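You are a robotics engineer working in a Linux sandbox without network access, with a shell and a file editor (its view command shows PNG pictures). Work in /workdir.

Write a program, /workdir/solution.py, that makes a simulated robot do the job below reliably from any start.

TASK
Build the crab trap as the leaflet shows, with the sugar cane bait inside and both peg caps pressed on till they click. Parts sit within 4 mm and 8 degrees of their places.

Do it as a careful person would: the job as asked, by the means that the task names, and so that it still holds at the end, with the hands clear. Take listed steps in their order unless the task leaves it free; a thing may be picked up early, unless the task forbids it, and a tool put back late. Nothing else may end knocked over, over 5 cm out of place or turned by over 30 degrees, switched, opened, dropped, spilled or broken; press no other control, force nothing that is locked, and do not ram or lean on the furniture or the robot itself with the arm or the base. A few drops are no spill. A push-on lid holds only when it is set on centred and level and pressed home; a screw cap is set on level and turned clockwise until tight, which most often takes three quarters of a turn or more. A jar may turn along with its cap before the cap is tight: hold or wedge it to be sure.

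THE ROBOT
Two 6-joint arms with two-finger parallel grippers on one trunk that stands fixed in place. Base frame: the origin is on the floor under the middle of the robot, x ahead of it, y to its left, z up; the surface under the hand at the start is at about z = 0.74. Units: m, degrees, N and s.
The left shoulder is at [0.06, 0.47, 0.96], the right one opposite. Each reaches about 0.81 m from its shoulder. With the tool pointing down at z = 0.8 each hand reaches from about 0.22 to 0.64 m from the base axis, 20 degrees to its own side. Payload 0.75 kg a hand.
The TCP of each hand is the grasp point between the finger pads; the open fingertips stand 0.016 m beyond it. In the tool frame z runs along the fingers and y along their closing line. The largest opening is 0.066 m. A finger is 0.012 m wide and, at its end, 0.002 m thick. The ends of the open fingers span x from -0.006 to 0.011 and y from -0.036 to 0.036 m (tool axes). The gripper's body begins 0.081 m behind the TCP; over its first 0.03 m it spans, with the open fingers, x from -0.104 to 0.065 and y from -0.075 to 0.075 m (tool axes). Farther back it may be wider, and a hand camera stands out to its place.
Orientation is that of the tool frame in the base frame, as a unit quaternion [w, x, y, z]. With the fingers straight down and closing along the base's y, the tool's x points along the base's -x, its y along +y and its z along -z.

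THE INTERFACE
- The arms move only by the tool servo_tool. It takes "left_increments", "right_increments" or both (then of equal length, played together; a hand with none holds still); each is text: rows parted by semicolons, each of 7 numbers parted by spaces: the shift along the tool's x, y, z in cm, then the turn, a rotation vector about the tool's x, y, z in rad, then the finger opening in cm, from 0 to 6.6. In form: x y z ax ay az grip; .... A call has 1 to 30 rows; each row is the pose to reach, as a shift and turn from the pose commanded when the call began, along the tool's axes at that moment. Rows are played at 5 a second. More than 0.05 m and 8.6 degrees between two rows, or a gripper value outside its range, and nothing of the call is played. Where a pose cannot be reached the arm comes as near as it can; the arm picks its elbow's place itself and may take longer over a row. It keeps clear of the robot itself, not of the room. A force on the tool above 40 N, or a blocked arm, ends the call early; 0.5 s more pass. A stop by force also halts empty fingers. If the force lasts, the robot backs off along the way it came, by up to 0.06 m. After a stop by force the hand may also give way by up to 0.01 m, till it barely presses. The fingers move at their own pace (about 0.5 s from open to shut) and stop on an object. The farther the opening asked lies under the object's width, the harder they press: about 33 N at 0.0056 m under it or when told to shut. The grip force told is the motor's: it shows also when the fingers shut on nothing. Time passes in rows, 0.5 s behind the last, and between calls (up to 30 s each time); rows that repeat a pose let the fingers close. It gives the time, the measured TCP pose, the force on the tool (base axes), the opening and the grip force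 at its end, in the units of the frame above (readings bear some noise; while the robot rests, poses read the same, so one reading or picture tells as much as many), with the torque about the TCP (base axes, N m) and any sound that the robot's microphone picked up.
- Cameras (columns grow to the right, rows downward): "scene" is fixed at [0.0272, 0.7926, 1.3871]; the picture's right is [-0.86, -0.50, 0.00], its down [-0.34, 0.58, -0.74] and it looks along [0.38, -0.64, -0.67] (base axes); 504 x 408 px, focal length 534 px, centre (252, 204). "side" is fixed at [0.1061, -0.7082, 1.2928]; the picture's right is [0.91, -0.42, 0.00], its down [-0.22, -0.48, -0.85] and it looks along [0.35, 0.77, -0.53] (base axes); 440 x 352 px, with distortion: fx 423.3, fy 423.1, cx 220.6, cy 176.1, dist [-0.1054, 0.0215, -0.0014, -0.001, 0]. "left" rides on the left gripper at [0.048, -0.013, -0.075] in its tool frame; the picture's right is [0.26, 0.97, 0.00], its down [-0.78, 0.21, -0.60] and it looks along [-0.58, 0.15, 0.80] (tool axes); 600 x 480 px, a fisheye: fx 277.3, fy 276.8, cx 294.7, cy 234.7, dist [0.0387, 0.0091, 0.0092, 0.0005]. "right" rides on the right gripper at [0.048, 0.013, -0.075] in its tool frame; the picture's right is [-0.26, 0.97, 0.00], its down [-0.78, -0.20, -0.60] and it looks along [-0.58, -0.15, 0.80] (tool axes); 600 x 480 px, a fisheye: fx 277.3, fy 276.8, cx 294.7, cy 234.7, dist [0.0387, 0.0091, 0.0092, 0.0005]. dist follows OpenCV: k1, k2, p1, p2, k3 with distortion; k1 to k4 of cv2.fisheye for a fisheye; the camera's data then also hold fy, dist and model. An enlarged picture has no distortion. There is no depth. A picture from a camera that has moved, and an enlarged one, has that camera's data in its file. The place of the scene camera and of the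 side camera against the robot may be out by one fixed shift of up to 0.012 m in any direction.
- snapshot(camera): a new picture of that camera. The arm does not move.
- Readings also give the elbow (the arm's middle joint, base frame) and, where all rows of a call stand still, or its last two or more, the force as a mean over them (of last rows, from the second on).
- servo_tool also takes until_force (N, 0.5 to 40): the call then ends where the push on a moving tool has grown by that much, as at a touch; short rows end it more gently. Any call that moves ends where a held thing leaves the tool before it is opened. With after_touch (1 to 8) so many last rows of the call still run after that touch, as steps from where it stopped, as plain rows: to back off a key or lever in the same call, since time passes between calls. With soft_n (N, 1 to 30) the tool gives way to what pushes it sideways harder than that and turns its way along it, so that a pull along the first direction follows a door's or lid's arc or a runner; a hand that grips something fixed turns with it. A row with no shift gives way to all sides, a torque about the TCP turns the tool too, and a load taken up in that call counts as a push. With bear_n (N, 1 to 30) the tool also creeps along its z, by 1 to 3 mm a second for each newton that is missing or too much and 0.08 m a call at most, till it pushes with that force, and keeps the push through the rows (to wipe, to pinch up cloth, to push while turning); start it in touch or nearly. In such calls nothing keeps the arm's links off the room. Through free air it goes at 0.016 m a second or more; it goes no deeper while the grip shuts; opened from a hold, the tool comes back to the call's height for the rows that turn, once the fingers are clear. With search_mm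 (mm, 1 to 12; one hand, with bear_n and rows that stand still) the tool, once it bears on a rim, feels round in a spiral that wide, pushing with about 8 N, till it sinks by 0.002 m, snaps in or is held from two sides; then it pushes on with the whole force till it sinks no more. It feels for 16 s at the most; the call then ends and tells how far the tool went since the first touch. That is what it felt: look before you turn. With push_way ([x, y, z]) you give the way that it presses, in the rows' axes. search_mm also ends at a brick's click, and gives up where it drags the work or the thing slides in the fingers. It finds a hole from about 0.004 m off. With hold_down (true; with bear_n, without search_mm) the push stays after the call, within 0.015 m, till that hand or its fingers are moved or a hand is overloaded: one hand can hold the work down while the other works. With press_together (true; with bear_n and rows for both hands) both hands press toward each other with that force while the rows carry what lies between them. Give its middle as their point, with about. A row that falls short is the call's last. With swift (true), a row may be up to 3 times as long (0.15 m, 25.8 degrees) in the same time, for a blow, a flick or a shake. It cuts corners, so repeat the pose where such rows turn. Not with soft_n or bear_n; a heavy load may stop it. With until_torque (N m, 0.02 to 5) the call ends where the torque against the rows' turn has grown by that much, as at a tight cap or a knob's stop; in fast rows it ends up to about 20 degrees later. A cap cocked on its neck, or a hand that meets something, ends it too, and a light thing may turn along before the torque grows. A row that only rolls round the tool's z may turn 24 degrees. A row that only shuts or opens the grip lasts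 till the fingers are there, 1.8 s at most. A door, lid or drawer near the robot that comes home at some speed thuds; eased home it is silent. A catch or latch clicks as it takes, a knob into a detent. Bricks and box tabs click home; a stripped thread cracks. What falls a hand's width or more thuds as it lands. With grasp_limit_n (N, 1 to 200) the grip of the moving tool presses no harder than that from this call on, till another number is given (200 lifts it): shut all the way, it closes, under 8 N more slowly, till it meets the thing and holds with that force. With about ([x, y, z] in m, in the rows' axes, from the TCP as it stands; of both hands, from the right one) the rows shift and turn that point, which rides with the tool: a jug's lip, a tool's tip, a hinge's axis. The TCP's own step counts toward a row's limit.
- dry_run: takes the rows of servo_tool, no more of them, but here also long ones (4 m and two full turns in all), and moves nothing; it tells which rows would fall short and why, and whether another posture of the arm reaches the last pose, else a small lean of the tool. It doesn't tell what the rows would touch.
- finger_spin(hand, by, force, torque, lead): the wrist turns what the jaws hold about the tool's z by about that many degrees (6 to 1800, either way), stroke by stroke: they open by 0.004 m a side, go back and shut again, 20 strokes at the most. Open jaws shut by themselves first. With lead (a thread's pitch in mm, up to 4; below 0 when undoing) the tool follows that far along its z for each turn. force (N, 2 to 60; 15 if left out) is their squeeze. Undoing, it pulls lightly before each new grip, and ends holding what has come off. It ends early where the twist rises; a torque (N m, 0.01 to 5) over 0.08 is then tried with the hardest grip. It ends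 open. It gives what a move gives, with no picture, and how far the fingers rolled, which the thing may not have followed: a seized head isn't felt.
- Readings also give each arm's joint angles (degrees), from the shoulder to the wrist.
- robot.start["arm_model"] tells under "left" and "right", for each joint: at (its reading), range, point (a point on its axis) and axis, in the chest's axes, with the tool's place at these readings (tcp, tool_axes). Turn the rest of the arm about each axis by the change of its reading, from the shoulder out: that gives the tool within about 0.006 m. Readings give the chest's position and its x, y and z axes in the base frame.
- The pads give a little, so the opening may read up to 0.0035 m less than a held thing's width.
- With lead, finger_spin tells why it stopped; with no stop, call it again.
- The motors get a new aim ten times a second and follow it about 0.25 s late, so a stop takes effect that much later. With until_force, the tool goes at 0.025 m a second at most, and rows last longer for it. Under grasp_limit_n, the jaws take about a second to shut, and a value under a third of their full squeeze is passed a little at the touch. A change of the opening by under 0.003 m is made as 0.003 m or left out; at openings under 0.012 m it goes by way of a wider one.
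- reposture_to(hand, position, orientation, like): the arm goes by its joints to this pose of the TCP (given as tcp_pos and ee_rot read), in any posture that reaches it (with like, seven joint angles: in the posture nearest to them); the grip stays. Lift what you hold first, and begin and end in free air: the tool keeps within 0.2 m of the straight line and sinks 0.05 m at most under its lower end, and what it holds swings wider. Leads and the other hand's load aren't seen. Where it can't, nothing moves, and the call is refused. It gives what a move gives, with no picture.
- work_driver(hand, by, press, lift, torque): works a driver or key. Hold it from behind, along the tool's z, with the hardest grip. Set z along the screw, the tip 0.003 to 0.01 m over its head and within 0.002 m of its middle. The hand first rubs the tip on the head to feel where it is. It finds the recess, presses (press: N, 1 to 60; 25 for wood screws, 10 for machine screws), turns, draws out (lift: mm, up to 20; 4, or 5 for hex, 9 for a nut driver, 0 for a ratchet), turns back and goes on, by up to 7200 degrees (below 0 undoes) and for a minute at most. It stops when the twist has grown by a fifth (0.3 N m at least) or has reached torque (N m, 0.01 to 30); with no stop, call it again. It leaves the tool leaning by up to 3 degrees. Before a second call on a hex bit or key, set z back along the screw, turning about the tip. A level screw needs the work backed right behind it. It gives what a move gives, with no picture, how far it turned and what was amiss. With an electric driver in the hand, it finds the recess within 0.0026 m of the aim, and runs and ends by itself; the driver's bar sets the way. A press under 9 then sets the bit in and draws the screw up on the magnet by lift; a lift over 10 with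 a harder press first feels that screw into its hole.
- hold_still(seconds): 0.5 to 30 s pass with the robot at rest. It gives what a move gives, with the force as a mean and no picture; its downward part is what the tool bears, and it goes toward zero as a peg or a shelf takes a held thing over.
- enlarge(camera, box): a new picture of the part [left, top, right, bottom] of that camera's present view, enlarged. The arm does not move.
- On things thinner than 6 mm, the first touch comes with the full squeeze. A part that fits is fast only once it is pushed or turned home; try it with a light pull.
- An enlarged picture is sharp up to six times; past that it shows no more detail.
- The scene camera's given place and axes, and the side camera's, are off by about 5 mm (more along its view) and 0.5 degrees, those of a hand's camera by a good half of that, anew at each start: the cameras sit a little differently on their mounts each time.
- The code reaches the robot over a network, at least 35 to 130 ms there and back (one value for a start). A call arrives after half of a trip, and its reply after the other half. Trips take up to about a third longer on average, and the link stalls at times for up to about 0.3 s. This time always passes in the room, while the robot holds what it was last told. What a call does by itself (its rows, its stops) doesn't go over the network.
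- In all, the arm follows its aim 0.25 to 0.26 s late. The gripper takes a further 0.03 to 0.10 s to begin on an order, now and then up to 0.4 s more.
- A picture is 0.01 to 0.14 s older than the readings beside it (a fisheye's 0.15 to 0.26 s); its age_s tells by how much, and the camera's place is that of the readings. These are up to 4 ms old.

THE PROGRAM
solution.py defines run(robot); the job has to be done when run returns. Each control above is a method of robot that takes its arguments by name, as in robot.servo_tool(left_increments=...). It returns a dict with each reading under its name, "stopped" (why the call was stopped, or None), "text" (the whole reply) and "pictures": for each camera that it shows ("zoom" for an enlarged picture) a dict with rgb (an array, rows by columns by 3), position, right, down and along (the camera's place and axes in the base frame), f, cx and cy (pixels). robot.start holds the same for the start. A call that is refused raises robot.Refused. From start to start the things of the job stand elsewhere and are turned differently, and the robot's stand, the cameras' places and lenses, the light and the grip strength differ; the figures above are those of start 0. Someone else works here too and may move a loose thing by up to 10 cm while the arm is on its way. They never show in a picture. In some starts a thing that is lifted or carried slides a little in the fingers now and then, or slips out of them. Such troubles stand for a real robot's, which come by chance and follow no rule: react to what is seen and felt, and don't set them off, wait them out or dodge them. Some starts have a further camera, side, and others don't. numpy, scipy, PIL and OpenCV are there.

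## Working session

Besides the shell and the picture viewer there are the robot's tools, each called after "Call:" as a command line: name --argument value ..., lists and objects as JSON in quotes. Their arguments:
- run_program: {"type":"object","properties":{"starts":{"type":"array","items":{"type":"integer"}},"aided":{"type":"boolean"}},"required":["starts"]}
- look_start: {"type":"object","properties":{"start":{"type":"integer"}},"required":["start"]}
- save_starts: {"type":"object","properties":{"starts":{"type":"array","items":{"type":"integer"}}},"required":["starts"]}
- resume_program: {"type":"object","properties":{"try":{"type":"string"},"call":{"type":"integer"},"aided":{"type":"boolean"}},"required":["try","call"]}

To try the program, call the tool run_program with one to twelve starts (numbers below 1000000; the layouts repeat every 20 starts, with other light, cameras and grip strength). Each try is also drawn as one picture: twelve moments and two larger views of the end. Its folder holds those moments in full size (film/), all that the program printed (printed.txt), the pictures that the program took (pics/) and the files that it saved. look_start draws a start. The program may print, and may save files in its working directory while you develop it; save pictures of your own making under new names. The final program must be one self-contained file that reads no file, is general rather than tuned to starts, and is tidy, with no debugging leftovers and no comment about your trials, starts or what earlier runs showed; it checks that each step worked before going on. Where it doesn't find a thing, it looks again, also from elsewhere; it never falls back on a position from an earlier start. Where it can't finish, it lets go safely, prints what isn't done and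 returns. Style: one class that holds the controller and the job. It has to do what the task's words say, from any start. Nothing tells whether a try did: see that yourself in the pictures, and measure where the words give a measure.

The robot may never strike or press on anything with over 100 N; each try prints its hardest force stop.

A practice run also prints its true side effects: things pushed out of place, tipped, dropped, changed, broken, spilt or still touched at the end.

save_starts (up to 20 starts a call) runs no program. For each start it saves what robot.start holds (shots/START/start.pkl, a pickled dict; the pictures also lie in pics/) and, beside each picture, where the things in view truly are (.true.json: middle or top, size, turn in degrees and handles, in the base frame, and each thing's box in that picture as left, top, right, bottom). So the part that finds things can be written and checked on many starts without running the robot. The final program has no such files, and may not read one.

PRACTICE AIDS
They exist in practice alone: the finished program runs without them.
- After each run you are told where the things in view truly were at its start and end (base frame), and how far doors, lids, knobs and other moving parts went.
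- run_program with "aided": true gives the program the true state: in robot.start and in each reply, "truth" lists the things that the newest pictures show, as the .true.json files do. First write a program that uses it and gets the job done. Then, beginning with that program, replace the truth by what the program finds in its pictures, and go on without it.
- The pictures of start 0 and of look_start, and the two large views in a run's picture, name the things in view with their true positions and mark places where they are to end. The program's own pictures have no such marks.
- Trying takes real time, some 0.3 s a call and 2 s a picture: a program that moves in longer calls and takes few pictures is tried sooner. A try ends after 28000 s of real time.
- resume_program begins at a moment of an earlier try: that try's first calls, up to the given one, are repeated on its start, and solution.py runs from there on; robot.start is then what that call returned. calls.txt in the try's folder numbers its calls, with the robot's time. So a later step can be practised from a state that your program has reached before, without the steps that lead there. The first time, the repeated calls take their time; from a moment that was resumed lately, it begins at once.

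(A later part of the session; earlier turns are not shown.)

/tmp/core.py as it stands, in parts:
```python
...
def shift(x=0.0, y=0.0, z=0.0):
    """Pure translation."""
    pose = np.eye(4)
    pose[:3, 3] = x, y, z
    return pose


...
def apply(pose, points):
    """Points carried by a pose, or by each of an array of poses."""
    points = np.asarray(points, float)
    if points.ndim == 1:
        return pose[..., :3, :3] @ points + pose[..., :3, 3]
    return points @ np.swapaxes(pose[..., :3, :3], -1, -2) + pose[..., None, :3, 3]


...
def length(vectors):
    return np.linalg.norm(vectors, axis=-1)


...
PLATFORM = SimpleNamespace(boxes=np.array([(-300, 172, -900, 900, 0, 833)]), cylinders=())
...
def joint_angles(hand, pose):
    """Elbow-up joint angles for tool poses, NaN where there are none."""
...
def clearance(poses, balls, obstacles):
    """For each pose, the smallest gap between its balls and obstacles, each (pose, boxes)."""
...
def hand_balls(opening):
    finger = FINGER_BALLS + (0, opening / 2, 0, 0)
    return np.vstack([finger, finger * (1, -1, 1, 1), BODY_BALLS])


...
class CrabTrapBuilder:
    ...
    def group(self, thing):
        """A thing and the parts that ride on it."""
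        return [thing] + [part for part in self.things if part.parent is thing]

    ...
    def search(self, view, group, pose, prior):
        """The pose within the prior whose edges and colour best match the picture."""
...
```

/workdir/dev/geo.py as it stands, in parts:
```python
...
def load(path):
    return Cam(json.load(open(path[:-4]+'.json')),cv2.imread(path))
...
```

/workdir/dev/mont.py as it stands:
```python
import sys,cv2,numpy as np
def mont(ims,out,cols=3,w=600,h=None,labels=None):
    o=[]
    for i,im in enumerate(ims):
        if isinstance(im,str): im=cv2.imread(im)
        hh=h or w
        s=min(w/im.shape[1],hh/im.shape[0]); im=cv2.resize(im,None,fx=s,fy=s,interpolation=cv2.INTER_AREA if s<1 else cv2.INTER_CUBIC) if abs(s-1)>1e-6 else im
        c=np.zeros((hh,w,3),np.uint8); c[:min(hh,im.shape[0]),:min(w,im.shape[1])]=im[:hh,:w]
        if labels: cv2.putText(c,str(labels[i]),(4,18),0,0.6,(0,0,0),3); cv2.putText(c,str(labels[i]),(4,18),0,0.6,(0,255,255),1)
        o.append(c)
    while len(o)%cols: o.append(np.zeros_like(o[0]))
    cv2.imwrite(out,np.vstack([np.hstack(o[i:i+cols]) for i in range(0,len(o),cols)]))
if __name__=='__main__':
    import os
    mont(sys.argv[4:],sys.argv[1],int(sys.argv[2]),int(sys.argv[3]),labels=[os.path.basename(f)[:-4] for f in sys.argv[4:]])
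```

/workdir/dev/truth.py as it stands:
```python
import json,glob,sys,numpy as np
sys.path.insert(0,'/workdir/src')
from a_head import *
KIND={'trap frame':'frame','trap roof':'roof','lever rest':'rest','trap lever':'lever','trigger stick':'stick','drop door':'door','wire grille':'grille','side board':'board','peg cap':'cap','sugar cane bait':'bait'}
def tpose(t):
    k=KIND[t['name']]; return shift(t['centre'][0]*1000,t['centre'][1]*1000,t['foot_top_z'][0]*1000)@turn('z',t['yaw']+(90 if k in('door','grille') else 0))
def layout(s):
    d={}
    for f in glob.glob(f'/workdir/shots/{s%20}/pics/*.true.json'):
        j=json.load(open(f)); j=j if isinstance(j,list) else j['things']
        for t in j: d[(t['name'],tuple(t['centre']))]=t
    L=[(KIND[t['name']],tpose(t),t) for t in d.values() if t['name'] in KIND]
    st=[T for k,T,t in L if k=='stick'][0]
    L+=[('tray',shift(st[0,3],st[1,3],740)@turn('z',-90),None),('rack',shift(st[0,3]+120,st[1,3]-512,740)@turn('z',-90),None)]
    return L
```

View /tmp/m.png

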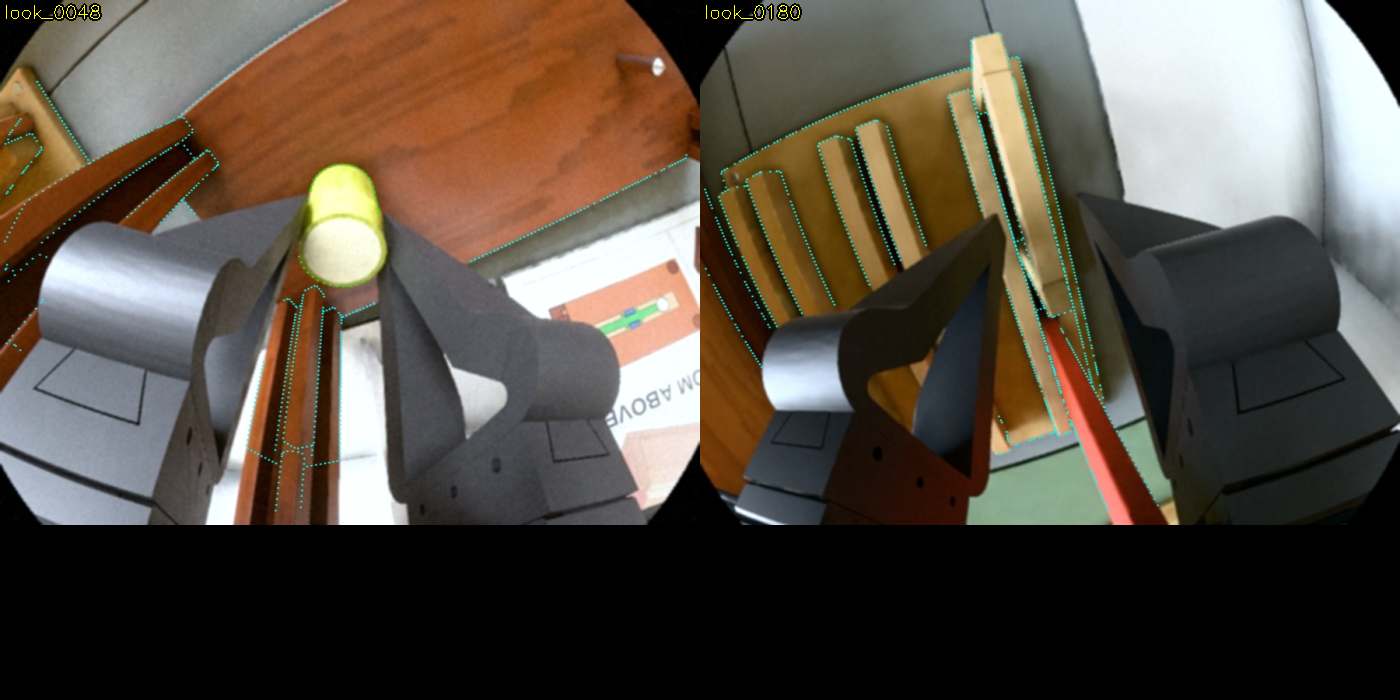

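```bash
cd /workdir; cat > dev/t_base.py <<'E'
import sys,re; sys.path.insert(0,'/workdir/dev')
from load import *
D=[]
for P,w,t in pickle.load(open('/workdir/runs/025_start3/probe.pkl','rb')):
    m=re.search(r"row (\d+): the arm would meet the robot's body; short by ([\d.]+)",t)
    if m and int(m.group(1))>2:
        r=int(m.group(1))-1; D.append((P[r],P[r-1],w,float(m.group(2)),True))
    elif not 'short' in t: D.append((P[-1],P[-1],w,0,False))
print(len(D),sum(d[4] for d in D))
pickle.dump(D,open('/tmp/D.pkl','wb'))
G=[(shift(),PLATFORM.boxes)]
R=np.array([(bad[1,3],w,hit,clearance(bad[None],hand_balls(w),G)[0],clearance(bad[None],hand_balls(66),G)[0],s*1000) for bad,ok,w,s,hit in D])
for y0 in range(250,640,50):
  for w in (26,42,60):
    k=(R[:,0]>=y0)&(R[:,0]<y0+50)&(R[:,1]==w); h=k&(R[:,2]==1); f=k&(R[:,2]==0)
    print(y0,w,h.sum(),'hit gaps',np.percentile(R[h,3],(10,50,90,100)) if h.any() else '','with 66:',np.percentile(R[h,4],(10,50,90,100)) if h.any() else '','free min',R[f,3].min().round(1) if f.any() else '')
print(np.percentile(R[R[:,2]==1,5],(10,50,90)))
E
python3 dev/t_base.py
```

```text
698 291
250 26 13 hit gaps [ 2.9  13.34 19.09 21.11] with 66: [-1.31  2.14  5.91  6.36] free min 8.4
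250 42 18 hit gaps [-1.85 12.65 16.57 17.45] with 66: [-1.53  3.02  6.45  8.61] free min 2.3
250 60 16 hit gaps [0.4  5.18 7.72 8.26] with 66: [0.03 3.62 5.94 6.32] free min -0.9
300 26 18 hit gaps [ 4.51 15.74 23.04 26.07] with 66: [-1.19  3.57  7.4   8.13] free min 3.9
300 42 8 hit gaps [ 1.72 12.4  14.49 14.53] with 66: [0.91 3.52 6.26 6.46] free min 6.8
300 60 15 hit gaps [ 0.47  4.77  8.33 10.03] with 66: [0.94 4.04 6.23 8.11] free min 2.6
350 26 10 hit gaps [ 4.17 14.86 20.56 21.61] with 66: [0.29 4.24 6.99 6.99] free min -1.1
350 42 16 hit gaps [ 1.16 10.9  14.93 17.83] with 66: [-0.44  4.25  7.23  7.71] free min 11.2
350 60 12 hit gaps [-2.96  1.09  7.29  7.58] with 66: [-1.95  0.31  5.68  6.11] free min 9.2
400 26 11 hit gaps [10.88 19.3  28.54 28.89] with 66: [ 2.99  5.51 29.19 32.36] free min 5.7
400 42 13 hit gaps [ 5.14 16.92 41.43 44.99] with 66: [ 1.64  8.8  42.09 44.66] free min 4.1
400 60 10 hit gaps [ 6.13 11.26 29.45 37.53] with 66: [ 4.45  8.91 29.51 37.91] free min 8.3
450 26 11 hit gaps [14.03 31.53 43.42 47.43] with 66: [ 7.61 26.86 49.64 55.26] free min 9.5
450 42 12 hit gaps [14.54 19.29 42.25 45.31] with 66: [ 5.99 14.21 43.78 49.18] free min 4.7
450 60 10 hit gaps [ 6.7  11.35 46.72 51.33] with 66: [ 4.76 10.9  47.68 52.28] free min -3.2
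500 26 8 hit gaps [14.11 20.35 22.01 23.16] with 66: [ 4.35  5.94 10.69 17.13] free min 6.2
500 42 11 hit gaps [ 6.83 15.56 44.43 47.05] with 66: [ 1.03  7.51 46.35 52.41] free min 3.6
500 60 18 hit gaps [ 2.51  7.03 46.79 55.58] with 66: [ 1.25  4.63 47.86 56.83] free min 6.2
550 26 13 hit gaps [ 6.6  14.42 20.55 20.76] with 66: [-0.67  3.16  5.3   8.58] free min 9.7
550 42 12 hit gaps [ 8.14 12.45 15.97 17.33] with 66: [2.49 3.46 6.92 9.42] free min 7.8
550 60 8 hit gaps [-3.05  0.83  6.14  6.81] with 66: [-1.91  1.43  3.79  4.28] free min 5.2
600 26 7 hit gaps [ 5.56 14.85 18.32 20.42] with 66: [1.48 3.67 5.22 6.54] free min -14.1
600 42 11 hit gaps [-5.12  1.93 13.13 14.88] with 66: [-10.08  -2.03   3.64   5.37] free min -2.2
600 60 10 hit gaps [-9.07  1.31  4.08  4.19] with 66: [-11.53  -1.     4.08   4.14] free min -18.3
[3. 5. 7.]
```

```bash
cd /workdir; cat > /tmp/g2.py <<'E'
import sys,re; sys.path.insert(0,'/workdir/dev')
from load import *
from scipy.optimize import differential_evolution
D=pickle.load(open('/tmp/D.pkl','rb')); G=[(shift(),PLATFORM.boxes)]; B=hand_balls(66)
bad=np.array([d[0] for d in D]); ok=np.array([d[1] for d in D]); hit=np.array([d[4] for d in D])
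near=abs(bad[:,1,3]-470)<130
gb,go=clearance(bad,B,G),clearance(ok,B,G)
def cyl(P,R,H):
    c=apply(P,B[:,:3]); r=np.hypot(c[...,0]-60,c[...,1]-470)-R; z=c[...,2]-H
    return np.hypot(np.maximum(r,0),np.maximum(z,0))+np.minimum(np.maximum(r,z),0)-B[:,3]
k=np.flatnonzero(hit&(gb>9)); print(len(k))
for i in k[np.argsort(-gb[k])][:45]:
    g=cyl(bad[i],0,2000); j=g.argmin(); q=joint_angles('left',bad[i])
    print('%.0f'%gb[i],bad[i][:3,3].round(),'r %.0f'%g[j],B[j].astype(int),'z %.0f'%apply(bad[i],B[j,:3])[2],'q',q[1:5].round())
E
python3 /tmp/g2.py
```

```text
51
57 [199. 500. 890.] r 101 [ -4 -42 -12   8] z 918 q [-12. 143.   5.  74.]
55 [196. 471. 890.] r 93 [  7  42 -12   8] z 918 q [-15. 144.  -0.  73.]
53 [195. 502. 890.] r 91 [ 10 -62 -88  16] z 993 q [-17. 146.  10.  71.]
52 [200. 512. 885.] r 106 [  6 -35  13   3] z 890 q [ -8. 141.   5.  75.]
52 [200. 492. 890.] r 89 [ 10  62 -88  16] z 992 q [-20. 148.  13.  68.]
50 [201. 450. 880.] r 104 [  6 -35  13   3] z 886 q [ -6. 141.  -3.  75.]
49 [201. 496. 885.] r 96 [-18  62 -88  16] z 986 q [-15. 145.  -8.  70.]
47 [202. 484. 885.] r 97 [-18  62 -88  16] z 990 q [-15. 145.   6.  70.]
46 [195. 518. 890.] r 102 [ -9  46 -30  10] z 929 q [-12. 144.  12.  74.]
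46 [203. 501. 880.] r 104 [  7 -42 -12   8] z 908 q [-12. 144.  -6.  70.]
45 [198. 489. 880.] r 108 [-17 -49 -50  11] z 948 q [-11. 144.   6.  72.]
45 [201. 475. 890.] r 77 [ 10 -62 -88  16] z 985 q [-27. 151.   1.  64.]
45 [200. 441. 880.] r 102 [ -4 -42 -12   8] z 908 q [ -8. 143. -10.  74.]
44 [205. 479. 885.] r 94 [ 10  62 -88  16] z 985 q [-20. 148.   3.  66.]
43 [201. 463. 890.] r 65 [ 10  62 -88  16] z 980 q [-31. 154.  13.  62.]
42 [198. 433. 890.] r 69 [ 10 -62 -88  16] z 979 q [-30. 153. -11.  62.]
41 [240. 441. 835.] r 72 [ -94   11 -116   20] z 936 q [-14. 156. -22.  39.]
39 [196. 472. 885.] r 82 [ -94   11 -116   20] z 1018 q [-23. 150.   3.  66.]
38 [202. 462. 885.] r 101 [ 17  49 -50  11] z 939 q [-18. 147. -11.  68.]
38 [200. 418. 880.] r 108 [  7  42 -12   8] z 900 q [-11. 144. -11.  70.]
32 [201. 409. 870.] r 108 [ 10  62 -88  16] z 973 q [-11. 145.  -1.  65.]
30 [202. 495. 880.] r 95 [ 17 -49 -50  11] z 930 q [-21. 151.  14.  63.]
29 [205. 422. 870.] r 94 [ 10  62 -88  16] z 969 q [-16. 148.   6.  61.]
29 [217. 483. 830.] r 61 [ -94   11 -116   20] z 942 q [-13. 156. -18.  43.]
29 [228. 447. 795.] r 102 [ 55  11 -84  13] z 878 q [ -3. 157.  20.  29.]
27 [202. 461. 875.] r 74 [ -94   11 -116   20] z 1000 q [-26. 154.   3.  58.]
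26 [224. 485. 800.] r 78 [ -94   11 -116   20] z 930 q [ -1. 152.   1.  38.]
25 [198. 450. 870.] r 81 [ -94   11 -116   20] z 1004 q [-17. 149.   1.  63.]
25 [218. 500. 790.] r 106 [ 55 -11 -84  13] z 882 q [  1. 154.  -3.  34.]
20 [220. 447. 800.] r 99 [ 55  11 -84  13] z 888 q [ -4. 157.  10.  33.]
19 [236. 537. 810.] r 84 [ -94  -11 -116   20] z 915 q [ -6. 155.  21.  32.]
18 [203. 536. 860.] r 97 [-18  62 -88  16] z 958 q [-15. 149.  -3.  57.]
17 [200. 507. 855.] r 38 [ -94  -11 -116   20] z 968 q [-24. 158.  14.  50.]
17 [240. 503. 765.] r 108 [ -94  -11 -116   20] z 882 q [ 10. 151.  16.  27.]
17 [202. 452. 860.] r 100 [ 17  49 -50  11] z 918 q [-17. 151.  -2.  58.]
15 [220. 429. 790.] r 99 [ 55 -11 -84  13] z 873 q [  0. 157. -28.  32.]
15 [208. 442. 860.] r 92 [ 10 -62 -88  16] z 954 q [-22. 155.  -7.  52.]
15 [215. 409. 845.] r 92 [-18 -62 -88  16] z 938 q [-15. 153.   6.  47.]
13 [211. 426. 820.] r 81 [ -94  -11 -116   20] z 922 q [-12. 159.  21.  38.]
13 [212. 465. 825.] r 90 [ 55  11 -84  13] z 908 q [-14. 158.  14.  40.]
13 [205. 548. 850.] r 95 [-18  62 -88  16] z 940 q [-17. 153.   5.  48.]
13 [210. 546. 810.] r 104 [ 55 -11 -84  13] z 890 q [ -8. 157. -18.  34.]
13 [213. 475. 855.] r 80 [-18  62 -88  16] z 948 q [-20. 154.  -7.  51.]
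12 [217. 462. 855.] r 84 [ 10 -62 -88  16] z 945 q [-18. 154.  17.  52.]
12 [204. 447. 810.] r 88 [ 55  11 -84  13] z 898 q [ -8. 158.  10.  38.]
```

```bash
cd /workdir; cat > /tmp/g3.py <<'E'
import sys,re; sys.path.insert(0,'/workdir/dev')
from load import *
from scipy.optimize import differential_evolution
D=pickle.load(open('/tmp/D.pkl','rb')); B=hand_balls(66)
bad=np.array([d[0] for d in D if d[4]]); ok=np.array([d[1] for d in D])
cb,co=apply(bad,B[:,:3]),apply(ok,B[:,:3])
def box(c,b):
    b=np.array(b); e=np.maximum(b[0::2]-c,c-b[1::2]); return (length(np.maximum(e,0))+np.minimum(e.max(-1),0)-B[:,3]).min(1)
def cyl(c,R,H):
    r=np.hypot(c[...,0]-60,c[...,1]-470)-R; z=c[...,2]-H
    return (np.hypot(np.maximum(r,0),np.maximum(z,0))+np.minimum(np.maximum(r,z),0)-B[:,3]).min(1)
def gap(c,p,mode):
    g=box(c,(-300,p[0],-900,900,0,p[1]))
    if mode=='cyl': return np.minimum.reduce([g,cyl(c,p[2],p[3]),cyl(c,p[4],p[5])])
    return np.minimum.reduce([g,box(c,(-50,60+p[2],470-p[4],470+p[4],0,p[3])),box(c,(0,60+p[5],400,540,0,1000))])
for mode,bounds in (('cyl',[(170,190),(825,850),(80,130),(840,930),(30,100),(900,1050)]),('box',[(170,190),(825,850),(80,130),(840,930),(30,130),(30,100)])):
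    f=lambda p:np.minimum(np.maximum(gap(cb,p,mode),0),15).sum()+np.minimum(np.maximum(-gap(co,p,mode),0),15).sum()*.5
    r=differential_evolution(f,bounds,seed=0,maxiter=40,popsize=10)
    print(mode,r.x,r.fun,'bad',np.percentile(gap(cb,r.x,mode),(50,90,95,99,100)),'ok',np.percentile(gap(co,r.x,mode),(0,1,5,10)))
E
python3 /tmp/g3.py
```

```text
cyl [178.15 834.29 105.98 901.4   80.1  923.13] 311.8122582157679 bad [-1.73  0.84  2.04  4.08  9.69] ok [-27.5  -17.7   -3.75  -1.65]
box [178.2  834.2  102.86 896.29  45.64  66.36] 303.4911370513638 bad [-1.68  0.76  1.69  3.31  8.47] ok [-30.43 -19.01  -3.98  -1.78]
```

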